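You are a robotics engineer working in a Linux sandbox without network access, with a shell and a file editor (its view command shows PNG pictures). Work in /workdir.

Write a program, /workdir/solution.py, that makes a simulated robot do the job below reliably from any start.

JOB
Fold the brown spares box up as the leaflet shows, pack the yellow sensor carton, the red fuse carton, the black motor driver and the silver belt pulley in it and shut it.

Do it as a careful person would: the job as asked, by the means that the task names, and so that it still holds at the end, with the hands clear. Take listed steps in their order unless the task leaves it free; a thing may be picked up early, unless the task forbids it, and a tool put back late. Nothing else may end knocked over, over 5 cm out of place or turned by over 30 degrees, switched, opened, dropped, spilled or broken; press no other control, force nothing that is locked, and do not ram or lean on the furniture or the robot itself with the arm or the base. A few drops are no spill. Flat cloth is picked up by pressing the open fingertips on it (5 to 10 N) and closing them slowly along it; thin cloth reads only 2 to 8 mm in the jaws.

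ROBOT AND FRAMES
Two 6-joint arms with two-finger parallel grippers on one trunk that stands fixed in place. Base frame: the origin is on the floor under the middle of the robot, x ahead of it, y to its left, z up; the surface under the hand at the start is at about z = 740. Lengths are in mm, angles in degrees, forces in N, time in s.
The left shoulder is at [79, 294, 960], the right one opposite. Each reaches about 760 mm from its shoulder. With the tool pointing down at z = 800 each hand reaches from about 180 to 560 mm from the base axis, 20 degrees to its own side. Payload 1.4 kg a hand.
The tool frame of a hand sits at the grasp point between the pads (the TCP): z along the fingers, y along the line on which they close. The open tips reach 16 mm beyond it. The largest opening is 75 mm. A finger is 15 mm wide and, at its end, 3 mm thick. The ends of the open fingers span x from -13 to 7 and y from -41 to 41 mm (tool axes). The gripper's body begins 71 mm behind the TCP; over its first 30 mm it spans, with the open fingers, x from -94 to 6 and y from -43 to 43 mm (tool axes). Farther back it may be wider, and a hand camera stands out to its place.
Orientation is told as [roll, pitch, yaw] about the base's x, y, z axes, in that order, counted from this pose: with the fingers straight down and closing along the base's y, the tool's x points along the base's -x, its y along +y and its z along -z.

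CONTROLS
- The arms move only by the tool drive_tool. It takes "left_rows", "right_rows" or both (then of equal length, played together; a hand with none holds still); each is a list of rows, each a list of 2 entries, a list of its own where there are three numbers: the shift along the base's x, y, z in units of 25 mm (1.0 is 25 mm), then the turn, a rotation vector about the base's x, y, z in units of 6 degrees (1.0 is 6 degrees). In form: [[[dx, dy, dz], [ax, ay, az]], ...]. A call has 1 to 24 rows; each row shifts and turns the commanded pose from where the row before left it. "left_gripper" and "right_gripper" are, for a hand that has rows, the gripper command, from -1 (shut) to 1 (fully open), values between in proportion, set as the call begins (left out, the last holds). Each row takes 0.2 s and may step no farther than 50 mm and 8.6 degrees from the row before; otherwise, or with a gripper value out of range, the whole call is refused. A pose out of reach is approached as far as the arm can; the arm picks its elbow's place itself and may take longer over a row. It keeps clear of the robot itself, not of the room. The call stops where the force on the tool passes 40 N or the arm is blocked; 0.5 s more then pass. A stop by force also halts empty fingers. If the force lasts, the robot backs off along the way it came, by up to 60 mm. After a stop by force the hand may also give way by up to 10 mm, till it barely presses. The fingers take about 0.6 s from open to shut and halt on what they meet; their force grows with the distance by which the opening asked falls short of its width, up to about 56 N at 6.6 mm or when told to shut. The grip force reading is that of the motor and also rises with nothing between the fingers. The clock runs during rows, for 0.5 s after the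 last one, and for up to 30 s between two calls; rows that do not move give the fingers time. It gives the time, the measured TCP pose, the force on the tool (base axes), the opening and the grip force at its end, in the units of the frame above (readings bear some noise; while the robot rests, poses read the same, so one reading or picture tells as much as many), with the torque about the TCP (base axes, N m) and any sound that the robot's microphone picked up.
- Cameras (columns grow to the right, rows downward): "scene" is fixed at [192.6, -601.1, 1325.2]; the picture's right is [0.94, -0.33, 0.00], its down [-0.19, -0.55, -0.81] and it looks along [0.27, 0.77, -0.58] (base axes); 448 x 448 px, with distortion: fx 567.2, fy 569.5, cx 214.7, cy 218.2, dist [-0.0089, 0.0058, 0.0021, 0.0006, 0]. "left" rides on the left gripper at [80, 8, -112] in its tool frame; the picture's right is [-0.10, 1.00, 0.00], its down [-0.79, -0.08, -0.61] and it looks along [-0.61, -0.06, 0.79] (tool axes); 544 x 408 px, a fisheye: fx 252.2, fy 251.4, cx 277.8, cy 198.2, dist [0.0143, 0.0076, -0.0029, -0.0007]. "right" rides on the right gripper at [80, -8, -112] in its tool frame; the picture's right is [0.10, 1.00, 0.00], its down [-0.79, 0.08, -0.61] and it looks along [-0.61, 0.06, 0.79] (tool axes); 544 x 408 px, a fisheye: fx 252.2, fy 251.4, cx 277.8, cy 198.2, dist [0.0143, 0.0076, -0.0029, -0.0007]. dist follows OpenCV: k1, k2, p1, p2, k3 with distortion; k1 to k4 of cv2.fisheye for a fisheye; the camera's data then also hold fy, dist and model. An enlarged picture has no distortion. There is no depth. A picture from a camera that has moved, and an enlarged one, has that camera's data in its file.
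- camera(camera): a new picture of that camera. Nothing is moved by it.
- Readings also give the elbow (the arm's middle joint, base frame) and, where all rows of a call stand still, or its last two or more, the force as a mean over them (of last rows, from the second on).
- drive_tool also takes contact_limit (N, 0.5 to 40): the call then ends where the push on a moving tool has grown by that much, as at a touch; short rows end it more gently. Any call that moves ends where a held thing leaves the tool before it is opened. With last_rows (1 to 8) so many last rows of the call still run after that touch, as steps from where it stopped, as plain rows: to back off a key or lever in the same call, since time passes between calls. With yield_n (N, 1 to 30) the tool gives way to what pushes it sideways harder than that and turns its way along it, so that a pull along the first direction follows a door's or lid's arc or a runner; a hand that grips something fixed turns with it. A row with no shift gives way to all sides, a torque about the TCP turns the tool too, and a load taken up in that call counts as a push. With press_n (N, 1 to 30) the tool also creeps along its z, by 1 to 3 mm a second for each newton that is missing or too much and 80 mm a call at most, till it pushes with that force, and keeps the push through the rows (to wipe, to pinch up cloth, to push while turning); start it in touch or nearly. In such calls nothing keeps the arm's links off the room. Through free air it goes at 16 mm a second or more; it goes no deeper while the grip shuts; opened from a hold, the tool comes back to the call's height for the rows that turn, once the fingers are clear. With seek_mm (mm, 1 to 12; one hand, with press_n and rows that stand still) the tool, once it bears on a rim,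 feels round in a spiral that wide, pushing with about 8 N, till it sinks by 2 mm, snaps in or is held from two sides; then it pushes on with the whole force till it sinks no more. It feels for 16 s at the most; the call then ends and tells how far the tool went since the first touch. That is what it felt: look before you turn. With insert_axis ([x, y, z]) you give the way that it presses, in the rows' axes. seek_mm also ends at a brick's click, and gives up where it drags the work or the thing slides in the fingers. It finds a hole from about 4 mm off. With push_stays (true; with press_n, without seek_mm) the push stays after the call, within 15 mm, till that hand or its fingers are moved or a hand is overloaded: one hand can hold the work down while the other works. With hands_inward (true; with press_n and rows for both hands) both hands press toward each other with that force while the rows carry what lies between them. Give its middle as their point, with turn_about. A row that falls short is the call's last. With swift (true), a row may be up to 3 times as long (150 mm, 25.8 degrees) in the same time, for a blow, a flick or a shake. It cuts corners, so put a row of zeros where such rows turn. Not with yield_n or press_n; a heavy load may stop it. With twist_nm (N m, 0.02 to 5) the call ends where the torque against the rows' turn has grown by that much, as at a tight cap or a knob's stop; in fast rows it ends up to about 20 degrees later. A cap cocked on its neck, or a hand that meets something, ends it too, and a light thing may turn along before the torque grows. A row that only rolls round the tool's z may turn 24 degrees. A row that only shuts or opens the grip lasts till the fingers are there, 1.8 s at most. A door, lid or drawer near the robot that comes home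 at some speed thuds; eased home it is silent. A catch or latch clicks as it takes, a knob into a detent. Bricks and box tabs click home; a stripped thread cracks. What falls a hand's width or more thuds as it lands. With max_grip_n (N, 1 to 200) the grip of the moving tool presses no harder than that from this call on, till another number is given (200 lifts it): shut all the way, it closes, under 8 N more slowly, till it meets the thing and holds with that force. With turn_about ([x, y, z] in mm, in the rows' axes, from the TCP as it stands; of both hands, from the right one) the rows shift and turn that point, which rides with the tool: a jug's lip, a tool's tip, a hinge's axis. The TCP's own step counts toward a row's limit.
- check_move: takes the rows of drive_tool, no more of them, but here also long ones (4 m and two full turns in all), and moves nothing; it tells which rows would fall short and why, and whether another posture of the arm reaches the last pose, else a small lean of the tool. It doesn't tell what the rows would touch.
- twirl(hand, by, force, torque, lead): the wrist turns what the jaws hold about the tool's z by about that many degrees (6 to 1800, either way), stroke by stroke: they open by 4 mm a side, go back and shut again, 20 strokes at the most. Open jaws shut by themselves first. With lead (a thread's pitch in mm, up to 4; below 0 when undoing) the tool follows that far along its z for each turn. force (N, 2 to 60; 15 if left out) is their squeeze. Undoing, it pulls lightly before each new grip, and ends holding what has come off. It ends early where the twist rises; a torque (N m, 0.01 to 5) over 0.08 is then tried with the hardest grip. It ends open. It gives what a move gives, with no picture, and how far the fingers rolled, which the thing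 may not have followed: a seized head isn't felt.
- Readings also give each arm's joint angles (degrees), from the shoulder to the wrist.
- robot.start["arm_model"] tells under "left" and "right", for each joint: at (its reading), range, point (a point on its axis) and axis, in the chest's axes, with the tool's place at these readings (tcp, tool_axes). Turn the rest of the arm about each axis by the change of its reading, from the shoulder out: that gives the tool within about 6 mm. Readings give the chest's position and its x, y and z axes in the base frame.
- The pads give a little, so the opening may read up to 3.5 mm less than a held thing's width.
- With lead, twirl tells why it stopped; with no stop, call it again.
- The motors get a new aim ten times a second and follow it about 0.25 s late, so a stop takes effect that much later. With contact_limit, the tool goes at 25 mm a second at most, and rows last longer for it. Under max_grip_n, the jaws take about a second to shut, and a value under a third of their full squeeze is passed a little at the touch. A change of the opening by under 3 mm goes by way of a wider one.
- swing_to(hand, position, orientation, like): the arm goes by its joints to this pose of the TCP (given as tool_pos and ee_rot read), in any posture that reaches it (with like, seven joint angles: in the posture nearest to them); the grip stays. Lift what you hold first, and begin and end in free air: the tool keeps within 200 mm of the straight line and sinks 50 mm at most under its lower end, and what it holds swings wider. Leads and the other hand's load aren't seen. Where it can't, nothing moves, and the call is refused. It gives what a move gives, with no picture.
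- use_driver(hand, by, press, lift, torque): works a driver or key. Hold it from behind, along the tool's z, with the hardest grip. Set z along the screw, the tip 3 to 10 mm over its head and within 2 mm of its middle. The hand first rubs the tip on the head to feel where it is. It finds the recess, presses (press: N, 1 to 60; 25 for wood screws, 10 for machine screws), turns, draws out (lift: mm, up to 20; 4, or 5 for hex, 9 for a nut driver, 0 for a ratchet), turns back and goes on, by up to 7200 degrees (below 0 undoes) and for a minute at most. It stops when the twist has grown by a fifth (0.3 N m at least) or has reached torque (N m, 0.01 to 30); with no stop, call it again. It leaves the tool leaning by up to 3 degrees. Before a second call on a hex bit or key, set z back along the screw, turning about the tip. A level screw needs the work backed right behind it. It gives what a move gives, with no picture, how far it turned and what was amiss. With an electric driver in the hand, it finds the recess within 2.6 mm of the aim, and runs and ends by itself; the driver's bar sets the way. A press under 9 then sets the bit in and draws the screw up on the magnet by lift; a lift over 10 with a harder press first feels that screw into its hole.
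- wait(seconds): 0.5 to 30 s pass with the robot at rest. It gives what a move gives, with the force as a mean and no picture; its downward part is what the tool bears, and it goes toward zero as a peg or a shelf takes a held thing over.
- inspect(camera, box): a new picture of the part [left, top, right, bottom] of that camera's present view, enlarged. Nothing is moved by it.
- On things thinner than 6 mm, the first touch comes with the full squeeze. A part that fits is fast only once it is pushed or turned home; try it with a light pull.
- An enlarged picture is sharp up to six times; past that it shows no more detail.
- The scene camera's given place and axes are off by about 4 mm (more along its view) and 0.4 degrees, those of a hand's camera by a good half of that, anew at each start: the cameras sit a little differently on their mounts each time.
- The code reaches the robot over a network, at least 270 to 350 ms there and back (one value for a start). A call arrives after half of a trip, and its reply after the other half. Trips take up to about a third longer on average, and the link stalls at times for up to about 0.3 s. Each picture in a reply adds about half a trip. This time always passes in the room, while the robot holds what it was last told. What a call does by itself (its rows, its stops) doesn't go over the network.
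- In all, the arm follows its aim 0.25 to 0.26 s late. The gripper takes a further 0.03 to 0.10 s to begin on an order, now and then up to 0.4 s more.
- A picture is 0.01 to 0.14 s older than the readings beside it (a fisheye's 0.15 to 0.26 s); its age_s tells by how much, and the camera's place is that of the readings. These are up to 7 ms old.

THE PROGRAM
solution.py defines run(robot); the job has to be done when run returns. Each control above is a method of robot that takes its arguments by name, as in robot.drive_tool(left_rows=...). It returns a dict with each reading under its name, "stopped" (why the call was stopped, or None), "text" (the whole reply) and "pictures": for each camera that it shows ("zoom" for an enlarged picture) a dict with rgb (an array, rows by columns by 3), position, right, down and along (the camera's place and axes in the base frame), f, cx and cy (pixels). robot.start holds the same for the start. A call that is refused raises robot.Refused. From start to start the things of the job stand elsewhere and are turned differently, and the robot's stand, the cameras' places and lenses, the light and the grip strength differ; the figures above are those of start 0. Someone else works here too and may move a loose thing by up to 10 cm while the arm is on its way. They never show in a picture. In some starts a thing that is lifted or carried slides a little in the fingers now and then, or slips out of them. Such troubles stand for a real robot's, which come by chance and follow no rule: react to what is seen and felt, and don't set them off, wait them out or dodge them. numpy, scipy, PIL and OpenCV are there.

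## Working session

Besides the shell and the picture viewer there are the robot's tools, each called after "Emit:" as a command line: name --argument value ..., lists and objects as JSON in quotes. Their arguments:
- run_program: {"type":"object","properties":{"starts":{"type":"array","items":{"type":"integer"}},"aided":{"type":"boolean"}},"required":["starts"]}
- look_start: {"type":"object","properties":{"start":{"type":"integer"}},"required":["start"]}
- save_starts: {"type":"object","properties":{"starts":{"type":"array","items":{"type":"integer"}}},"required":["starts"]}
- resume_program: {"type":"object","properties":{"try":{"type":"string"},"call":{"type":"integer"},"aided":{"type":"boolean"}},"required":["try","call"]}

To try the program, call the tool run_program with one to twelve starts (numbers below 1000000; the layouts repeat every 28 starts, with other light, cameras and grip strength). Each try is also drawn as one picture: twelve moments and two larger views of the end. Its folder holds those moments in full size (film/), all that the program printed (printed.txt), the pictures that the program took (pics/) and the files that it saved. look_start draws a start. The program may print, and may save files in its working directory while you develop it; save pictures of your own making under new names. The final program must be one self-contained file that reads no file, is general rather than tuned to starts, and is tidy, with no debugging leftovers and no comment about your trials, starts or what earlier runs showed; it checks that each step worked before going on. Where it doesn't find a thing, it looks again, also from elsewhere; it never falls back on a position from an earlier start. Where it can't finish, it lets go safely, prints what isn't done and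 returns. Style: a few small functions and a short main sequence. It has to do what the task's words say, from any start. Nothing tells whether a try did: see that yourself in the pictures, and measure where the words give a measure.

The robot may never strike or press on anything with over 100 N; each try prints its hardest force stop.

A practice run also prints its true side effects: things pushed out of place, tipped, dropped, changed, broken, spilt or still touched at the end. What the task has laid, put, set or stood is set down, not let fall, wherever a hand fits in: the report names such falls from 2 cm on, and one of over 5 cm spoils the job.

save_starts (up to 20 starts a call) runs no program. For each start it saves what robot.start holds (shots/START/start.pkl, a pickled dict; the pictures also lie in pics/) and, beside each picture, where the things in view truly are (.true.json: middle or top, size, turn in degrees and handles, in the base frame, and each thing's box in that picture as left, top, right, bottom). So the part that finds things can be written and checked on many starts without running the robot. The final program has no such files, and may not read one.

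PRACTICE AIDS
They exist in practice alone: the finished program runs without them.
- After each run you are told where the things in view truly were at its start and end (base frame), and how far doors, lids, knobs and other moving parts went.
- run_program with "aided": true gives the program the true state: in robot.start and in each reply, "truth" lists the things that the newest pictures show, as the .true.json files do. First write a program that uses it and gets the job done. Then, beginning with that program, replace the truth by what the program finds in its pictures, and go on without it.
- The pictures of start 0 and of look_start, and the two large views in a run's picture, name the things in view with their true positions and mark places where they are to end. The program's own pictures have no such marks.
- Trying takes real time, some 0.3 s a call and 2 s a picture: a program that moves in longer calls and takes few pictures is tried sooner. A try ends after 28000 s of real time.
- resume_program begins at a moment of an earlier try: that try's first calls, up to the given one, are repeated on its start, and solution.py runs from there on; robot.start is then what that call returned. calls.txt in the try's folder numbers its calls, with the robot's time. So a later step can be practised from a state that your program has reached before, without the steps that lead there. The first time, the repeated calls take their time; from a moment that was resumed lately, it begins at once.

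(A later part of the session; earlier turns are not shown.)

```bash
cd /workdir && cat src/c_arm.py src/d_cell.py
```

```text
# ---------------------------------------------------------------------------- the arms

JOINTS = [0, 1, 3, 4, 5, 6]
SERVO = np.array([80, 80, 80, 10, 10, 10]) * RAD      # N m per degree of lag
FRICTION = np.array([0.3, 1.05, 0.7, 0.7, 0.6, 0.55])  # lag of a slowly moving joint
FLEX = np.array([0.05, 0.05, 0.05, 0.7, 1.05, 0])     # degrees per N m that the readings miss
LEAST_ELBOW = 33                                       # a straighter arm is not where it reads
TRUNK_FRONT = 155
MOST_STRETCH = 125, 20.5                               # of the command beyond the tool; more reads as blocked

# What makes a reading differ from the truth: joint offsets, the shoulder's pose, sag, link lengths,
# a remainder that changes from pose to pose, and the camera's mount.
FAULT_SPREAD = np.array([1, 1.5, 1.5, 3, 2, 3, 6, 6, 6, 1.2, 1.2, 0.3, 0.1, 0.1, 0.2, 0.2, 2, 2, 2,
                         1, 1, 0.8, 0.2, 0.2, 0.2, 0.3, 0.3, 0.3, 0.2, 0.2, 0.2])
FAULT_MEAN = np.r_[np.zeros(14), 0.7, 1.05, np.zeros(15)]
REMAINDER, OF_TOOL = np.arange(19, 25), 25

Way = namedtuple("Way", "point axes tip force pace", defaults=((0, 0, 15.5), (0, 0, 0), 30))
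Way.__doc__ = "The tool's point tip goes to point (box frame) by pace mm a row, and pushes with force."


class Arm:
    """An arm's kinematics, and the commands that make its soft joints give a true pose and force."""

    margin = 0.3   # kept from the ends of the joints' ranges

    def __init__(self, hand, start):
        model, chest = start["arm_model"][hand], np.array([0, 0, 960.0])
        self.hand = hand
        self.zero, self.limits = np.array(model["at"])[JOINTS], np.array(model["range"])[JOINTS]
        self.limits[2, 0] = LEAST_ELBOW
        self.pivots, self.axes = np.array(model["point"])[JOINTS] + chest, unit(np.array(model["axis"])[JOINTS])
        self.tool = np.array(model["tcp"]) + chest, turn(turn_of(np.array(model["tool_axes"]).T))
        self.mounts, self.cast, self.trim = [], None, np.zeros(6)
        self.command = self.goal = self.joints = self.lag = self.spring = None
        self.adrift = False   # after a stop the command is only roughly known, till the arm next rests in free air

    def forward(self, joints):
        """Tool place and axes, their rates per joint and the joints' pivots."""
        spin, shift, axes, pivots = np.eye(3), np.zeros(3), [], []
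        for axis, pivot, angle in zip(self.axes, self.pivots, joints - self.zero):
            axes.append(spin @ axis)
            pivots.append(spin @ pivot + shift)
            spin = spin @ turn(axis * angle)
            shift = pivots[-1] - spin @ pivot
        place, axes, pivots = spin @ self.tool[0] + shift, np.array(axes), np.array(pivots)
        return place, spin @ self.tool[1], np.r_[np.cross(axes, place - pivots).T * RAD, axes.T], pivots

    def inverse(self, place, axes, joints=None):
        """Joint angles for a pose as the arm reads it, or None."""
        if joints is None:
            reach = place - self.pivots[0]
            joints = np.array([np.arctan2(reach[1], reach[0]) / RAD * self.axes[0, 2], 40, 90, 50, 90, 0])
        for _ in range(40):
            now, now_axes, rates, _ = self.forward(joints)
            miss = np.r_[place - now, turn_of(axes @ now_axes.T)]
            if np.abs(miss).max() < 0.05:
                return joints
            step = np.linalg.solve(rates.T @ rates + 0.01 * np.eye(6), rates.T @ miss)
            joints = joints + step * min(1, 25 / np.abs(step).max())
        return None

    def slack(self, joints):
        """Distance of the joint that is nearest to an end of its range."""
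        return -99 if joints is None else np.minimum(joints - self.limits[:, 0], self.limits[:, 1] - joints).min()

    def fault_effects(self, joints):
        """Shift and turn of the tool per unit of each fault."""
        place, axes, rates, pivots = self.forward(joints)
        masses = [pivots[2], pivots[3], place - axes @ [44, 0, 100]]
        loads = [sum(np.cross(m - pivots[k], -0.0118 * UP) @ rates[3:, k] for m in masses[min(k - 1, 2):])
                 for k in range(1, 5)]
        links = np.c_[unit(pivots[2] - pivots[1]), unit(pivots[3] - pivots[2]), rates[3:, 1]]
        none, same = np.zeros((3, 3)), np.eye(3)
        return np.hstack([rates, np.block([[same, skew(pivots[0] - place) * RAD], [none, same]]),
                          rates[:, 1:5] * loads, np.r_[links, none], np.eye(6),
                          np.block([[axes, skew(axes @ MOUNTS[self.hand][0]) @ axes * RAD], [none, axes]])])

    def true_pose(self, joints, faults):
        place, axes = self.forward(joints)[:2]
        error = self.fault_effects(joints)[:, :OF_TOOL] @ faults[:OF_TOOL]
        return place + error[:3], turn(error[3:]) @ axes

    def bent(self, joints):
        """Joint readings less the bending that a push brings about."""
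        return joints - (self.joints + self.spring - joints) * SERVO * FLEX * self.spring.any()

    def true_inverse(self, place, axes, faults, joints):
        """Joint readings, near to these, at which the tool truly has a pose; or None."""
        for _ in range(2):
            if joints is not None:
                error = self.fault_effects(joints)[:, :OF_TOOL] @ faults[:OF_TOOL]
                joints = self.inverse(place - error[:3], turn(-error[3:]) @ axes, joints)
        return joints

    def settings(self, place, axes, tip, force, faults):
        """Command that takes the tool on to a true pose, pushing with force at tip."""
        joints = self.true_inverse(place, axes, faults, self.joints)
        if joints is None:
            raise Trouble(f"the {self.hand} hand cannot reach {place.round()}")
        rates = self.forward(joints)[2]
        torques = rates.T @ np.r_[force / RAD, np.cross(axes @ tip, force)] / 1000
        most = FRICTION * (1 - 0.3 * np.clip((np.abs(joints - self.joints) - 0.5) / 2, 0, 1))
        self.lag, self.joints = np.clip(self.lag + (joints - self.joints) * FRICTION * 4, -most, most), joints
        spring = torques * (1 / SERVO + FLEX)
        stretch = np.linalg.norm((rates @ spring).reshape(2, 3), axis=1) / MOST_STRETCH
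        self.spring = spring / max(1, *stretch)
        wanted = joints + self.spring + self.lag + self.trim
        if self.slack(wanted) < self.margin:
            raise Trouble(f"the {self.hand} hand cannot reach {place.round()}")
        return self.forward(wanted)[:2]

    def commands(self, ways, origin, frame, faults):
        """Poses to command, one a row, so that the tool follows ways given in a frame."""
        poses = []
        for way in ways:
            place, axes, force = self.goal
            tip = np.array(way.tip, float)
            start, end, push = place + axes @ tip, origin + frame @ way.point, frame @ way.force
            spin = turn_of(frame @ way.axes @ axes.T)
            count = 1 + int(max(np.linalg.norm(end - start) / way.pace, np.linalg.norm(spin) / 7,
                                np.linalg.norm((push - force) / [2, 2, 5])))
            for part in np.arange(1, count + 1) / count:
                tilted = turn(spin * part) @ axes
                self.goal = start + (end - start) * part - tilted @ tip, tilted, force + (push - force) * part
                poses.append(self.settings(*self.goal[:2], tip, self.goal[2], faults))
        return poses


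def between(start, end, part):
    return start[0] + (end[0] - start[0]) * part, turn(turn_of(end[1] @ start[1].T) * part) @ start[1]


def within_rows(start, poses):
    """The poses, with more between those that lie farther apart than a row may step."""
    path = []
    for a, b in zip([start] + poses, poses):
        count = int(max(np.linalg.norm(b[0] - a[0]) / 49, np.linalg.norm(turn_of(b[1] @ a[1].T)) / 8.5)) + 1
        path += [between(a, b, part) for part in np.arange(1, count + 1) / count]
    return path


def rows_of(path):
    """Rows of drive_tool that lead from the first pose of a path through the others."""
    return [[((b[0] - a[0]) / 25).tolist(), (turn_of(b[1] @ a[1].T) / 6).tolist()] for a, b in zip(path, path[1:])]


# ---------------------------------------------------------------------------- robot and box together

FAULTS = {"left": np.arange(31), "right": np.arange(31, 62)}
POSE = np.arange(62, 65)
ANGLES = np.arange(65, 65 + len(NAMES))
BASE_FRAME = np.array([0, 0, TABLE]), np.eye(3)

Fit = namedtuple("Fit", "state doubt agreeing strain")


def box_frame(state):
    x, y, yaw = state[POSE]
    return np.array([x, y, TABLE]), turn(UP * yaw)


def placed(state, points, owners):
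    """Base-frame places of points of the flat blank, and the panels' turns and shifts."""
    origin, frame = box_frame(state)
    turns, shifts = folded(state[ANGLES])
    turns, shifts = frame @ turns, shifts @ frame.T + origin
    return np.einsum("nij,nj->ni", turns[owners], points) + shifts[owners], turns, shifts


def box_shape(view, state):
    return view.shape(placed(state, CONTOUR[0], CONTOUR[2])[0], CONTOUR[2])


def overlap(view, state):
    """Card-coloured less mat-coloured pixels within the box's outline."""
    return float((box_shape(view, state) * view.tone).sum())


def rim_contrast(view, state, name):
    """How well the picture shows the free rim of a panel, and of what it carries, where the state has it."""
    panel = PANELS[name]
    use = CARRIED_BY[RIM[2], NAMES.index(name)] & (RIM[0] @ panel.outward > panel.hinge + 5)
    points, turns, _ = placed(state, RIM[0][use], RIM[2][use])
    turns = turns[RIM[2][use]]
    normals = np.einsum("nij,nj->ni", turns, RIM[1][use])
    facing = np.abs((unit(view.place - points) * turns[:, :, 2]).sum(1))
    contrast = view.contrast(*view.across(points, normals, np.cross(turns[:, :, 2], normals))[:2])
    return (contrast * np.clip(facing / 0.25, 0.5, 1)).mean()


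def climb(score, start, steps):
    """Pattern search for the highest score."""
    best, top = start, score(start)
    for size in (1, 0.5, 0.25, 0.125):
        for _ in range(12):
            trials = [best + sign * size * step for step in steps for sign in (1, -1)]
            scores = [score(trial) for trial in trials]
            if max(scores) <= top:
                break
            best, top = trials[int(np.argmax(scores))], max(scores)
    return best, top


def rim_gaps(view, state, reach):
    """Misses of the box's visible rim, and their rates per camera shift and turn and per box state."""
    points, turns, shifts = placed(state, RIM[0], RIM[2])
    normals, faces = np.einsum("nij,nj->ni", turns[RIM[2]], RIM[1]), turns[RIM[2], :, 2]
    sight = view.place - points
    points = points - faces * (np.sign((sight * normals).sum(1) * (sight * faces).sum(1)) * CARD / 2)[:, None]
    pixels, outward, slopes = view.across(points, normals, np.cross(faces, normals))
    beyond = sample(box_shape(view, state), (pixels + 5 * outward)[:, None] / 2, cv2.INTER_NEAREST)[:, 0]
    gaps, found = view.card_edges(pixels, outward, reach)
    use = found & (beyond == 0)
    points, slopes = points[use], slopes[use]
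    hinges = np.einsum("kij,kj->ki", turns, HINGES) + shifts
    swings = np.cross(np.einsum("kij,kj->ki", turns, HINGE_AXES), points[:, None] - hinges)
    by_angle = np.einsum("nki,ni->nk", swings, slopes) * CARRIED_BY[RIM[2][use]] * RAD
    by_yaw = np.cross(points - box_frame(state)[0], slopes)[:, 2] * RAD
    return gaps[use], -np.c_[slopes, np.cross(points - view.place, slopes) * RAD], np.c_[slopes[:, :2], by_yaw, by_angle]


class Cell:
    """The robot, with one running estimate of its arms' faults, the box's pose and its crease angles."""

    def __init__(self, robot):
        self.robot, self.reply, self.clicks, self.carried = robot, robot.start, 0, None
        self.arms = {hand: Arm(hand, robot.start) for hand in HANDS}
        self.state = np.r_[FAULT_MEAN, FAULT_MEAN, 350, 50, 0, np.zeros(len(NAMES))]
        self.doubt = np.diag(np.r_[FAULT_SPREAD, FAULT_SPREAD, 200, 200, 90, np.full(len(NAMES), 0.01)] ** 2)
        for hand in HANDS:
            self.resume(hand)

    def joints(self, hand):
        return np.array(self.reply[hand + "_joint angles"])[JOINTS]

    def reading(self, hand):
        """The tool's place and axes as the robot reads them."""
        roll, pitch, yaw = self.reply[hand + "_ee_rot"]
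        return np.array(self.reply[hand + "_tool_pos"], float), turn(UP * yaw) @ turn(V * pitch) @ turn(U * roll) @ DOWNWARD

    def gap(self, hand):
        return self.reply[hand + "_finger_gap"]

    def tip(self, hand, tip=(0, 0, 15.5), frame=None):
        """Where a point of the tool is, in the box frame unless another is given."""
        arm = self.arms[hand]
        place, axes = arm.true_pose(arm.bent(self.joints(hand)), self.state[FAULTS[hand]])
        origin, frame = frame or box_frame(self.state)
        return (place + axes @ tip - origin) @ frame

    def resume(self, hand, command=None):
        """Goes on from where the arm is."""
        arm = self.arms[hand]
        arm.joints, arm.lag, arm.spring = self.joints(hand), np.zeros(6), np.zeros(6)
        arm.command, arm.adrift = command or self.reading(hand), False
        arm.goal = *arm.true_pose(arm.joints, self.state[FAULTS[hand]]), np.zeros(3)

    def move(self, ways, gaps=None, hold=1, frame=None, **options):
        """Takes the hands along their ways together, then rests for some rows; gaps are finger openings."""
        frame, gaps = frame or box_frame(self.state), gaps or {}
        arms = {hand: copy(self.arms[hand]) for hand in HANDS if hand in ways or hand in gaps}
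        paths = {hand: arm.commands(ways.get(hand, []), *frame, self.state[FAULTS[hand]]) for hand, arm in arms.items()}
        self.arms.update(arms)
        while any(paths.values()) or hold:
            paths, hold = self.drive(paths, gaps, hold, options), 0
        for hand, arm in arms.items():
            if arm.adrift and not arm.spring.any() and self.tip(hand)[2] > WALL + 8:
                self.resume(hand, arm.forward(self.joints(hand) + arm.lag + arm.trim)[:2])

    def drive(self, paths, gaps, hold, options):
        """Commands as much of the paths as one call takes, and returns what is left of them."""
        starts = {hand: self.arms[hand].command for hand in paths}
        paths = {hand: [starts[hand]] + within_rows(starts[hand], path) for hand, path in paths.items()}
        count = max(map(len, paths.values())) + hold
        paths = {hand: (path + path[-1:] * count)[:count] for hand, path in paths.items()}
        self.reply = self.robot.drive_tool(**{hand + "_rows": rows_of(path[:25]) for hand, path in paths.items()},
                                           **{hand + "_gripper": gap / 37.5 - 1 for hand, gap in gaps.items()}, **options)
        text, stopped, last = self.reply["text"], self.reply["stopped"], min(24, count - 1)
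        self.clicks += text.count("click")
        short, row = "short by" in text, re.search(r"row (\d+)", stopped or text)
        row = min(int(row[1]), last) if row and (stopped or short) else last
        if stopped:
            return self.after_stop({hand: path[max(row, 2):] or path[-1:] for hand, path in paths.items()}, row >= last - hold)
        for hand, path in paths.items():
            self.arms[hand].command = path[row]
            self.arms[hand].adrift |= short
        if short:
            raise Trouble("a move fell short")
        return {hand: path[row + 1:] for hand, path in paths.items()}

    def after_stop(self, rest, at_end):
        """The paths to go on with if a stop is harmless: a held thing has left, or a push at a move's end is blocked."""
        stopped = self.reply["stopped"]
        for hand, arm in self.arms.items():
            rest.setdefault(hand, [arm.command])
            arm.command, arm.adrift = self.reading(hand), True
            if "blocked" in stopped and hand in stopped:
                rest[hand][-1] = between(arm.command, rest[hand][-1], 0.85)
        if "held thing left" in stopped:
            self.carried = None
        elif not ("blocked" in stopped and at_end):
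            raise Trouble(stopped)
        return rest

    def pause(self, seconds):
        self.reply = self.robot.wait(seconds=seconds)

    def feasible(self, hand, choices):
        """The key of the first of some lists of ways that the hand can follow with room to spare."""
        for key, ways in choices.items():
            arm = copy(self.arms[hand])
            arm.margin = 6
            try:
                arm.commands(ways, *box_frame(self.state), self.state[FAULTS[hand]])
                return key
            except Trouble:
                continue
        raise Trouble(f"the {hand} hand cannot reach its work")

    def reaches(self, hand, way):
        """Whether the hand can take up a way's pose over the table, with room to spare for its joints and camera."""
        arm, place = self.arms[hand], BASE_FRAME[0] + way.point - way.axes @ way.tip
        if (place + way.axes @ MOUNTS[hand][0])[0] < TRUNK_FRONT + 40:
            return False
        return arm.slack(arm.true_inverse(place, way.axes, self.state[FAULTS[hand]], arm.inverse(place, way.axes))) > 5

    def miss(self, hand, way, frame=None):
        return way.point - self.tip(hand, way.tip, frame)

    def swing(self, hand, point, axes):
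        """Takes a hand by its joints to a point over the table; its command is then known for sure."""
        place, tilt = BASE_FRAME[0] + point, axes @ DOWNWARD
        euler = np.array([np.arctan2(tilt[2, 1], tilt[2, 2]), -np.arcsin(tilt[2, 0]), np.arctan2(tilt[1, 0], tilt[0, 0])])
        self.reply = self.robot.swing_to(hand=hand, position=place.tolist(), orientation=(euler / RAD).tolist())
        self.resume(hand, (place, axes))

    def angle(self, name):
        return self.state[ANGLES[NAMES.index(name)]]

    def expect(self, name, angle, spread=6.0):
        """Notes that a crease has been worked and should now stand near this angle."""
        index = ANGLES[NAMES.index(name)]
        self.forget([index], [angle], [spread])

    def forget(self, indices, values, spreads):
        self.state[indices] = values
        self.doubt[indices, :] = self.doubt[:, indices] = 0
        self.doubt[indices, indices] = np.square(spreads)

    def aim_camera(self, hand, view, state):
        """Sets the view's camera pose; returns its shift and turn per unit of each fault."""
        arm, joints = self.arms[hand], self.joints(hand)
        mount = np.median(arm.mounts, axis=0) if arm.mounts else np.zeros(6)
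        place, axes = arm.forward(joints)[:2]
        effects = arm.fault_effects(joints)
        error = effects @ state[FAULTS[hand]]
        axes = turn(error[3:]) @ axes
        stalk = axes @ (MOUNTS[hand][0] + mount[:3])
        view.place, view.axes = place + error[:3] + stalk, axes @ turn(mount[3:]) @ MOUNTS[hand][1]
        return np.r_[effects[:3] - skew(stalk) @ effects[3:] * RAD, effects[3:]]

    def view(self, hand):
        arm = self.arms[hand]
        view = View(self.robot.camera(camera=hand)["pictures"][hand], arm.cast)
        arm.cast = view.cast
        if not arm.goal[2].any():
            arm.trim += 0.25 * np.clip(arm.joints - self.joints(hand), -1, 1)
        if len(arm.mounts) < 5 and self.gap(hand) > 74.5:
            arm.mounts.append(camera_mount(hand, view))
        self.forget(FAULTS[hand][REMAINDER], 0, FAULT_SPREAD[REMAINDER])
        self.aim_camera(hand, view, self.state)
        return view

    def fit(self, hand, view, guess, leeway):
        """The estimate that fits the box's rim in a view, if the box may have moved by leeway."""
        doubt, state = self.doubt.copy(), guess.copy()
        doubt[POSE, POSE] += np.square([leeway, leeway, leeway / 3])
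        stiffness = np.linalg.inv(doubt)
        for reach in (24, 16, 10, 6, 4, 3, 3):
            by_fault = self.aim_camera(hand, view, state)
            gaps, by_camera, by_box = rim_gaps(view, state, reach)
            slopes = np.zeros((len(gaps), len(state)))
            slopes[:, FAULTS[hand]], slopes[:, POSE[0]:] = by_camera @ by_fault, by_box
            step, total = robust_step(slopes, gaps, max(0.5, reach / 5), stiffness, self.state - state, looseness=6)
            state += step
        change = state - self.state
        return Fit(state, np.linalg.inv(total), int((np.abs(gaps - slopes @ step) < 1).sum()), change @ stiffness @ change)

    def update(self, hand, view, guess, leeway):
        """Takes a view into the estimate and notes in it how many rim points agree."""
        fit = self.fit(hand, view, self.state, leeway)
        if fit.strain > 15 or np.abs(guess - fit.state)[POSE].max() > 8:
            others = self.fit(hand, view, guess, leeway), self.fit(hand, view, guess, 80)
            fit = max(zip((fit, *others), (0, 0, 12)), key=lambda f: f[0].agreeing / 3 - f[0].strain - f[1])[0]
        view.agreeing = fit.agreeing if fit.agreeing >= 30 and fit.strain < 60 else 0
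        if view.agreeing:
            self.state, self.doubt = fit.state, fit.doubt
        self.aim_camera(hand, view, self.state)
        return view

    def choose(self, view, shapes):
        """Takes on the one of some sets of crease angles that fits a view best."""
        def score(shape):
            state = self.state.copy()
            state[ANGLES[[NAMES.index(name) for name in shape]]] = list(shape.values())
            return rim_contrast(view, state, next(iter(shape))) + overlap(view, state) / 1000

        for name, angle in max(shapes, key=score).items():
            self.expect(name, angle, 4)

    def look(self, hand, creases=(), leeway=1.0, shapes=()):
        """Finds the box anew in a hand's picture, with no trust in the named creases, or in one of some shapes."""
        view, axes = self.view(hand), np.eye(len(self.state))
        for name in creases:
            self.choose(view, [{name: angle} for angle in range(-60 if name.endswith(" ear") else 0, 121, 3)])
        if shapes:
            self.choose(view, shapes)
        guess, _ = climb(lambda s: overlap(view, s) - 4 * np.linalg.norm((s - self.state)[POSE] * [1, 1, 3]),
                         self.state, axes[POSE] * [[24], [24], [8]])
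        return self.update(hand, view, guess, leeway)

    def find_blank(self, hand):
        """Searches a hand's picture for the flat blank, wherever it lies."""
        view, axes = self.view(hand), np.eye(len(self.state))
        seeds = []
        for yaw in range(-180, 180, 30):
            for y in (-150, 50, 250):
                seed = self.state.copy()
                seed[POSE] = 340, y, yaw
                seeds.append(climb(lambda s: overlap(view, s), seed, axes[POSE] * [[60], [60], [20]]))
        guess = max(seeds, key=lambda seed: seed[1])[0]
        self.forget(POSE, guess[POSE], [40, 40, 15])
        return self.update(hand, view, guess, 0)
```

```bash
cd /workdir && cat src/e_fold.py
```

```text
# ---------------------------------------------------------------------------- folding

OWN_SIDE = {"left": 1, "right": -1}
OTHER = {"left": "right", "right": "left"}
CORNER = np.array([6.6, 0, 15.5])   # of the fingertips, on the camera's side
HOLD = 19
SETTING_TIME = 4                    # for which a crease is held bent, so that it springs back less


def abreast(hand, pitch, lean=0.0):
    """Jaws along u and the camera on the hand's own side, leaning to that side by pitch and toward u by lean."""
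    return stance(90 * OWN_SIDE[hand], pitch, lean * OWN_SIDE[hand])


def waiting(hand, distance=100):
    """Where a hand has a good view of the box."""
    return Way((0, distance * OWN_SIDE[hand], 115), abreast(hand, 10))


def stand_by(cell):
    """Takes the open hands to either side of the box, as near as is handy for them however it lies."""
    middle = np.clip(box_frame(cell.state)[0], (360, 0, TABLE), (410, 130, TABLE))
    cell.move({hand: [waiting(hand, 155)] for hand in HANDS}, dict.fromkeys(HANDS, 75), frame=(middle, np.eye(3)))


def press_ways(spot, axes, force):
    """Ways that bring shut fingers down on a spot of the card and press it with a force."""
    return [Way((*spot[:2], max(75, spot[2] + 35)), axes, CORNER), Way(spot + 13 * UP, axes, CORNER),
            Way(spot, axes, CORNER, pace=5), Way(spot, axes, CORNER, -force * UP / 2), Way(spot, axes, CORNER, -force * UP)]


def holding(hand, lean, pitch=0):
    """Jaws along v and the camera toward the robot, leaning to the hand's own side."""
    return stance(180 + 20 * OWN_SIDE[hand], pitch, lean * OWN_SIDE[hand])


class Holder:
    """A hand that pins the card to the mat at a spot."""

    def __init__(self, hand, u, v, axes, force, height=CARD):
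        self.hand, self.spot = hand, np.array([u, v, height])
        self.ways = press_ways(self.spot, axes, force)

    def hover(self):
        return {self.hand: self.ways[:1]}

    def press(self):
        return {self.hand: self.ways[1:]}

    def brace(self, force):
        return {self.hand: [self.ways[-1]._replace(force=self.ways[-1].force + force)]}

    def release(self):
        return {self.hand: [*self.ways[2::-1], waiting(self.hand, 155)]}


class Leaf:
    """A panel whose parent lies flat, and the hands that fold it up; lift is the force this takes at its rim,
    push the one that makes the rim cling to a fingertip."""

    SPAN = 40

    def __init__(self, name, hand, holder, length, lift=4.0, push=7.6, pitch=33):
        self.name, self.hand, self.holder, self.length = name, hand, holder, length
        self.lift, self.push, self.pitch = lift, push, pitch
        self.outward, self.deepest = PANELS[name].outward, max(0.3 * length, 15)
        self.outer = V * np.sign(self.axes(0)[:, 1] @ self.outward)
        self.nail, self.pad = CORNER - 2.3 * self.outer, CORNER + self.SPAN / 2 * self.outer

    def axes(self, lean):
        """Jaws across the crease, leaning toward it."""
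        if self.outward[0]:
            return abreast(self.hand, self.pitch, -self.outward[0] * lean)
        return stance(180, self.pitch, -self.outward[1] * lean)

    def rim(self, along, angle):
        """The lower edge of the rim at a crease angle, and the panel's direction and normal."""
        crease = np.cross(self.outward, UP)
        radial, normal = turn(crease * angle) @ self.outward, turn(crease * angle) @ UP
        hinge = self.outward * PANELS[self.name].hinge + np.abs(crease) * along + UP * CARD / 2
        return hinge + radial * self.length - normal * CARD / 2, radial, normal

    def beside(self, along, height, lean=5, tip=CORNER, force=(0, 0, 0), pace=30):
        return Way(self.rim(along, 0)[0] + 17 * self.outward + height * UP, self.axes(lean), tip, force, pace)

    def landing(self, along, lean, tip):
        """Ways that set a fingertip on the mat beside the flat panel."""
        return [*[self.beside(along, 32, lean, tip)] * 2, self.beside(along, 14, lean, tip, pace=10),
                self.beside(along, 0, lean, tip, pace=4), *[self.beside(along, 0, lean, tip, -4 * UP)] * 2]

    def land(self, cell, along, lean, tip):
        """Feels for the mat, and returns how much higher than known it lies."""
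        ways = self.landing(along, lean, tip)
        cell.move({self.hand: ways}, hold=0)
        return -cell.miss(self.hand, ways[-1])[2] * UP

    def land_close(self, cell, along):
        """Sets the shut fingers on the mat close by the flat rim, and returns how much higher than known it lies."""
        raised = self.land(cell, along, 6, self.nail)
        for gap in 6, 12:
            spot = Way(self.rim(along, 0)[0] + raised + gap * self.outward, self.axes(6), self.nail, pace=5)
            above = spot._replace(point=spot.point + 9 * UP)
            cell.move({self.hand: [self.beside(along, 12, 6, self.nail), above, above, spot._replace(point=spot.point - UP, pace=4),
                                   spot._replace(force=-4 * UP)]})
            if cell.miss(self.hand, spot)[2] > -CARD * 0.6:
                break
        return raised

    def pry(self, cell, along, push):
        """Pushes the flat rim toward the other hand with shut fingers, and carries it up by friction."""
        raised, rim = self.land_close(cell, along), self.rim(along, 0)[0]
        line = (self.holder.spot - rim) * [1, 1, 0]
        inward = line / -(line @ self.outward)
        ways = [Way(rim + raised - UP, self.axes(6), self.nail, push * inward - down * UP, 10) for down in (3, 3, 3, 2)]
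        cell.move({self.hand: ways, **self.holder.brace(-0.8 * push * inward)})
        if cell.miss(self.hand, ways[0]) @ self.outward < 10:
            ways = []
            for angle in range(0, 43, 4):
                rim, _, normal = self.rim(along, angle)
                force = turn(np.cross(self.outward, UP) * angle) @ inward * push + self.lift * min(angle / 13, 1) * normal
                ways.append(Way(rim + raised, self.axes(np.clip(angle - 14, 6, 16)), self.nail, force))
            cell.move({self.hand: ways})
        cell.move({self.hand: [self.beside(along, 40), self.beside(along, 75)], **self.holder.brace(0)})

    def sweep(self, along, first, last, undercut):
        """Ways on which the outer finger, leaning outward, leads the raised panel round its crease."""
        flush, ways = 90 - undercut, []
        depth = np.clip(self.rim(along, first)[0][2] - 2, 4, self.deepest)
        for angle in np.linspace(first + 4, last, int(last - first) // 8 + 1):
            rim, radial, normal = self.rim(along, angle)
            reach = np.interp(angle, [flush - self.length / 3, flush + 20], [depth, self.deepest])
            force = np.interp(angle - first, [0, 35], [0.75 if first < 45 else 0.3, 1]) * normal
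            force -= np.interp(angle, [25, 70], [1.25, 0]) * radial
            ways.append(Way(rim - reach * self.rim(along, max(angle, flush))[1], self.axes(-undercut), self.pad, force * self.lift))
        return ways

    def felt_angle(self, cell):
        """The crease's angle by the place of the outer fingertip; 0 if that cannot be on the panel."""
        tip = cell.tip(self.hand, self.pad)
        out, up = tip @ self.outward - PANELS[self.name].hinge, tip[2] - CARD / 2
        return np.arctan2(max(up, 0), out) / RAD if 14 < np.hypot(out, up) < self.length + 1 else 0

    def flatten(self, cell, along, way):
        """Pushes the upright panel on, step by step as it gives, till it is pressed on its parent; returns whether it is."""
        force, aim = np.linalg.norm(way.force), 98
        way = way._replace(axes=self.axes(-5) if self.outward[0] < 0 else way.axes, pace=8)
        for _ in range(14):
            angle = self.felt_angle(cell)
            stiffness = np.interp(angle, [90, 170], [0.07, 0.2])
            force = max(force + (aim - angle) * stiffness, 1.5)
            if angle < 55 or force > (18 if angle < 155 else 13):
                break
            aim = angle + min(18 if angle < 150 else 25, (20 - force) / stiffness)
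            rim, radial, _ = self.rim(along, aim)
            steeper = np.interp(angle, [70, 100, 135, 155], [80, 115, 158, 172])
            way = way._replace(point=rim - self.deepest * radial, force=force * self.rim(along, steeper)[2])
            cell.move({self.hand: [way], **self.holder.brace(3 * self.outward * np.sin(aim * RAD))}, hold=0)
        if angle > 145:
            cell.pause(SETTING_TIME)
        rim, radial, _ = self.rim(along, 120)
        back = rim - self.deepest * radial if angle > 55 else rim + 20 * UP
        cell.move({self.hand: [way._replace(force=(0, 0, 0), pace=30), Way(back, way.axes, way.tip)]}, hold=0)
        return angle > 145

    def lead(self, cell, along, flat):
        """Leads the raised panel upright, or on till it lies flat, and lets it spring back; returns whether it got there."""
        first, last = min(cell.angle(self.name), 80), 98 if flat else 92
        choices = {undercut: self.landing(along, -undercut, self.pad) + self.sweep(along, first, last, undercut)
                   for undercut in (15, 10, 5, 0)}
        undercut = cell.feasible(self.hand, choices)
        ways, start = self.sweep(along, first, last, undercut), self.rim(along, first)[0]
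        if start[2] > self.deepest + 12:
            outside, height = start + 17 * self.outward, start[2] - self.deepest - 4
            entry = [Way(outside + 20 * UP, ways[0].axes, self.pad)] * 2
        else:
            outside, entry = self.rim(along, 0)[0] + 17 * self.outward, []
            height = self.land(cell, along, -undercut, self.pad)[2] + np.clip(start[2] - 6, 1, 4)
        entry += [Way(np.r_[outside[:2], height], ways[0].axes, self.pad, pace=12)] * 2
        entry += [entry[-1]._replace(point=np.r_[start[:2], height] - 5 * self.outward, pace=5)]
        entry += [entry[-1]._replace(force=np.interp(first, [25, 60], [1, 0]) * (-1.25 * self.lift * self.outward - UP))] * 2
        cell.move({self.hand: entry + ways, **self.holder.brace(3 * self.outward)})
        done = not flat or self.flatten(cell, along, ways[-1])
        away = ways[-1]._replace(point=ways[-1].point + 35 * self.outward + 25 * UP, force=(0, 0, 0))
        cell.move({self.hand: [away, self.beside(along, 75)], **self.holder.brace(0)})
        return done

    def fold_up(self, cell, pry_at, along, rest):
        """Folds the panel, again and again until it stays up at about its angle of rest."""
        hand, holder, flat = self.hand, self.holder, rest > 90
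        cell.move({hand: [self.beside(pry_at, 75)], **holder.hover()}, dict.fromkeys(HANDS, 0))
        cell.look(holder.hand, leeway=3)
        cell.move(holder.press())
        cell.look(hand, leeway=5)
        leads = 0
        for push in np.array([1, 1.15, 0.88, 1.08, 0.95, 1.15]) * self.push:
            if cell.angle(self.name) < 12:
                cell.move({}, {hand: 0}, hold=2)
                self.pry(cell, pry_at, push)
                cell.expect(self.name, 10, 7)
                cell.look(hand, leeway=8)
                if self.rim(along, cell.angle(self.name))[0][2] < 3:
                    continue
            cell.move({}, {hand: self.SPAN}, hold=2)
            done, leads = self.lead(cell, along, flat), leads + 1
            for name in NAMES:
                if PANELS[name].parent == self.name:
                    cell.expect(name, -40 * done if flat else 22, 12)
            cell.look(hand, [self.name], leeway=6)
            if cell.angle(self.name) > rest - 14 and (done or leads > 1):
                return cell.expect(self.name, rest if flat else cell.angle(self.name), 4)
        raise Trouble(f"the {self.name} does not come up")


def raise_side(cell, sign):
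    hand = "left" if sign > 0 else "right"
    own, holder = OWN_SIDE[hand], OTHER[hand]
    holder = Holder(holder, -44 if sign > 0 else 33, -26 * own, holding(holder, 29), HOLD)
    side = "far" if sign > 0 else "near"
    Leaf(side + " side", hand, holder, 50.5).fold_up(cell, 0, 20 * own, 93)
    cell.move(holder.release())


def on_panel(cell, name, point, angles):
    """Box-frame place of a point of a panel, and the panel's turn, were some creases at other angles."""
    turns, shifts = folded([angles.get(crease, cell.angle(crease)) for crease in NAMES])
    k = NAMES.index(name)
    return turns[k] @ point + shifts[k], turns[k]


def ear_ways(cell, name, hand, azimuth, first, last):
    """Ways on which the jaws twist an ear in, holding its side wall upright, and ease it back to where it will rest."""
    sign, end = np.sign(PANELS[name].outline[0])
    reach = 42 if azimuth * end > 0 else 33
    ways = []
    for angle in *np.linspace(first, last, 11), 0.8 * last, 0.6 * last - 4:
        point = on_panel(cell, name, (sign * 110, end * (73 + reach), CARD / 2), {name: min(angle, 146), PANELS[name].parent: 90})[0]
        lean = turn(U * OWN_SIDE[hand] * np.interp(angle, [10, 70], [-14, 0])) @ turn(V * -6 * sign)
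        ways.append(Way(point, lean @ stance(azimuth + sign * end * angle)))
    return ways


def turn_ear_in(cell, name, hand):
    """Takes an ear loosely between the fingers and twists it in as far as the wrist goes."""
    sign, end = np.sign(PANELS[name].outline[0])
    lasts = [last for last in (154, 144, 134, 64, 52, 40, 28) if last > cell.angle(name) + 45]
    choices = {(last, ahead, azimuth): ear_ways(cell, name, hand, azimuth, cell.angle(name) + ahead, last)
               for last in lasts for ahead in (0, 12, 24) for azimuth in (90, -90)}
    ways = choices[cell.feasible(hand, choices)]
    top = on_panel(cell, name, (sign * 124, end * 110, CARD / 2), {})[0]
    start, rest = ways[0]._replace(point=np.r_[top[:2], ways[0].point[2]]), ways[-1]
    cell.move({hand: [start._replace(point=start.point + 42 * UP)] * 2 + [start._replace(pace=14)]}, {hand: 46})
    cell.move({}, {hand: 7}, hold=2)
    cell.move({hand: [ways[0]._replace(pace=6), *ways[1:-2]]})
    cell.pause(SETTING_TIME)
    cell.move({hand: ways[-2:]}, hold=0)
    cell.move({hand: [rest, rest, rest._replace(point=rest.point + 40 * UP, pace=20), waiting(hand)]}, {hand: 30})


def pinch_ear(cell, name):
    """Pushes a back ear on and pinches it flat against its side wall, so that it stays clear of the back wall."""
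    sign = np.sign(PANELS[name].outline[0][0])
    leaning = 45 * max(np.cos(cell.angle(PANELS[name].parent) * RAD), 0)

    def astride(u, v, height=32, pace=8):
        return Way((sign * (u + leaning), v, height), abreast("right", 26), (-6, 0, 15.5), pace=pace)

    behind = -88 - 35 * max(np.cos(cell.angle(name) * RAD), 0)
    cell.move({"right": [astride(71, behind, 80, 30)] * 2 + [astride(71, behind, pace=14), astride(71, -46)]}, {"right": 44})
    cell.move({"right": [astride(82, -44, pace=4)]}, {"right": 0}, hold=3)
    cell.pause(SETTING_TIME)
    cell.move({"right": [astride(71, -46, pace=4), astride(71, -85), astride(71, -85, 80, 20), waiting("right")]}, {"right": 44})


def turn_ears_in(cell, end):
    worker = "left" if end == "front" else "right"
    holder = Holder(OTHER[worker], 0, 162 if end == "back" else -170, abreast(OTHER[worker], 22), 16)
    cell.move({worker: [waiting(worker)], **holder.hover()}, {holder.hand: 0})
    cell.move(holder.press())
    names = [f"{side} {end} ear" for side in ("far", "near")]
    cell.look(worker, names, leeway=5)
    for name in names:
        for _ in range(4):
            if cell.angle(name) > 62:
                break
            turn_ear_in(cell, name, worker)
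            cell.expect(PANELS[name].parent, cell.angle(PANELS[name].parent), 5)
            cell.look(worker, [name])
        else:
            if cell.angle(name) < 50:
                raise Trouble(f"the {name} does not turn in")
        if end == "back":
            pinch_ear(cell, name)
            cell.expect(name, 102, 5)
    cell.move(holder.release())


def rolled(wall, top, inner):
    return {"front wall": wall, "wall top": top, "inner wall": inner}


def roll_over(cell, leaf):
    """Rolls the inner wall over the ears with one finger while the other backs the front wall; returns whether it went over."""
    first, bent = cell.angle("front wall"), cell.angle("wall top") + cell.angle("inner wall")

    def rolling(span, wall, over, inward, down):
        over = max(over, bent - 10)
        spot = 0, 134.3 + np.interp(over, [90, 135], [27, 32]), 0
        point = on_panel(cell, "inner wall", spot, rolled(wall, over * 0.6, over * 0.4))[0]
        axes = leaf.axes(np.interp(over, [80, 135], [-26, -10]))
        return Way(point, axes, CORNER - (span / 2 + 1.5) * leaf.outer, -inward * V - down * UP, 9)

    def backing(span, wall, push):
        point, axes = on_panel(cell, "front wall", (0, 116, 0), {"front wall": wall})
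        return Way(point, leaf.axes(-26), CORNER + span / 2 * leaf.outer, push * axes[:, 2], 9)

    if bent < 75:
        span, stages = 50, [(first, 0, 0.5, -0.5), (70, 0, 1, -0.3), (88, 3, 1.2, 0), (91, 25, 2.4, 1.1),
                            (91, 48, 3.1, 2.8), (91, 66, 2.5, 4.2), (90, 80, 1.5, 5), (89, 95, 1.5, 6)]
        ways = [rolling(span, *stage) for stage in stages]
    else:
        span, stages = 66, zip(np.linspace(first, 90, 6), np.linspace(0.5, 5.5, 6))
        ways = [backing(span, *stage) for stage in stages]
    outside = ways[0]._replace(point=ways[0].point + 32 * V, force=(0, 0, 0), pace=30)
    cell.move({leaf.hand: [outside._replace(point=outside.point + 25 * UP), outside]}, {leaf.hand: span})
    cell.move({leaf.hand: ways}, hold=0)
    ways = [rolling(35, 90, *stage) for stage in [(95, 3, 6), (110, 2.5, 7), (125, 2, 7), (138, 1.5, 7)]]
    cell.move({leaf.hand: ways}, {leaf.hand: 35}, hold=0)
    return np.abs(cell.miss(leaf.hand, ways[-1])[1:]).max() < 16


def pinch_roll(cell, leaf):
    """Squeezes the roll shut, then rubs the inner wall down with a light grip until its tabs click into their slots."""
    hand, clicks = leaf.hand, cell.clicks

    def astride(v, height, lean, down=0):
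        return Way((0, v, height), leaf.axes(lean), CORNER, -down * UP, 3)

    cell.move({hand: [astride(66, 21, 0, 3)._replace(pace=5)]}, {hand: 25})
    cell.move(leaf.holder.release())
    for squeeze in (11, 16, 8, 13):
        cell.move({hand: [astride(67, 12, 6, 3), astride(67, 12, 6)]}, {hand: 30}, hold=2, max_grip_n=200)
        cell.move({hand: [astride(75, 16, 4)]}, {hand: 0}, hold=3)
        cell.move({hand: [astride(73, 16, 0, 3)]}, {hand: 0}, hold=2, max_grip_n=squeeze)
        cell.move({hand: [astride(75, 12, 8, 12), astride(78, 7, 18, 17)]}, hold=3)
        cell.move({hand: [astride(73, 10, 4)]}, hold=0)
        if cell.clicks >= clicks + 2:
            break


def press_roll(cell, hand):
    """Presses on the rolled wall's top, which seats the tabs."""
    ways = press_ways(np.array([0, 77, WALL]), abreast(hand, 0), 22)
    cell.move({hand: ways[:1]}, {hand: 6})
    cell.move({hand: ways[1:]}, hold=3)
    cell.move({hand: [*ways[2::-1], waiting(hand)]})


def front_stands(cell, clicked=False):
    """Looks down on the front wall: does it stand rolled over, or how far has it sprung back?"""
    sprung = [rolled(wall, top, inner) for wall in range(0, 66, 5) for top in (3, 25, 50) for inner in (0, 22, 45, 68)]
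    cell.move({"left": [Way((-20, 50, 110), stance(180, 10))], "right": [waiting("right", 155)]}, {"left": 75}, hold=2)
    cell.look("left", leeway=8, shapes=[rolled(90, 85, 95)] + ([] if clicked else sprung))
    return clicked or cell.angle("front wall") > 78


def roll_front(cell):
    holder = Holder("right", 0, -32, abreast("right", 36), 18)
    leaf = Leaf("front wall", "left", holder, 105.3, 2.3, 7.3, 15)
    if cell.angle("front wall") < 22:
        cell.expect("front wall", cell.angle("front wall") + cell.angle("wall top") / 2)
        cell.expect("wall top", 0, 3)
        leaf.fold_up(cell, 0, 0, 36)
    else:
        cell.move({"left": [waiting("left", 155)], **holder.hover()}, {"right": 0})
        cell.move(holder.press())
        cell.look("left", leeway=3)
    if roll_over(cell, leaf):
        pinch_roll(cell, leaf)
    else:
        cell.move({"left": [Way((0, 80, 85), leaf.axes(-10), CORNER, pace=15)]})
        cell.move(holder.release())
    free = Way((0, 75, cell.tip("left", CORNER)[2]), leaf.axes(2), CORNER)
    cell.move({"left": [free] * 3 + [free._replace(point=(0, 75, 90))]}, {"left": 75}, hold=0, max_grip_n=200)


def raise_front(cell):
    clicks = cell.clicks
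    if cell.angle("front wall") < 5 or not front_stands(cell):
        roll_front(cell)
        if not front_stands(cell, cell.clicks >= clicks + 2):
            raise Trouble("the front wall's tabs do not hold")
    for name in "far side", "near side", "far front ear", "near front ear", "front wall":
        cell.expect(name, 90, 1)
    if cell.clicks < clicks + 2:
        press_roll(cell, "left")


def raise_wing(cell, sign):
    if sign > 0:
        name, pitch, holder = "far wing", 33, Holder("left", -40, -182, holding("left", 29), HOLD)
    else:
        name, pitch, holder = "near wing", 18, Holder("left", 40, -170, holding("left", 29, -10), HOLD)
    Leaf(name, "right", holder, 42.8, push=7, pitch=pitch).fold_up(cell, -205, -225, 102)
    cell.move(holder.release())


def raise_flap(cell):
    holder = Holder("left", -10, -175, holding("left", 25), HOLD)
    Leaf("flap", "right", holder, 41.2, 4.6, 9.4, 15).fold_up(cell, 0, 0, 102)
    cell.move(holder.release())
```

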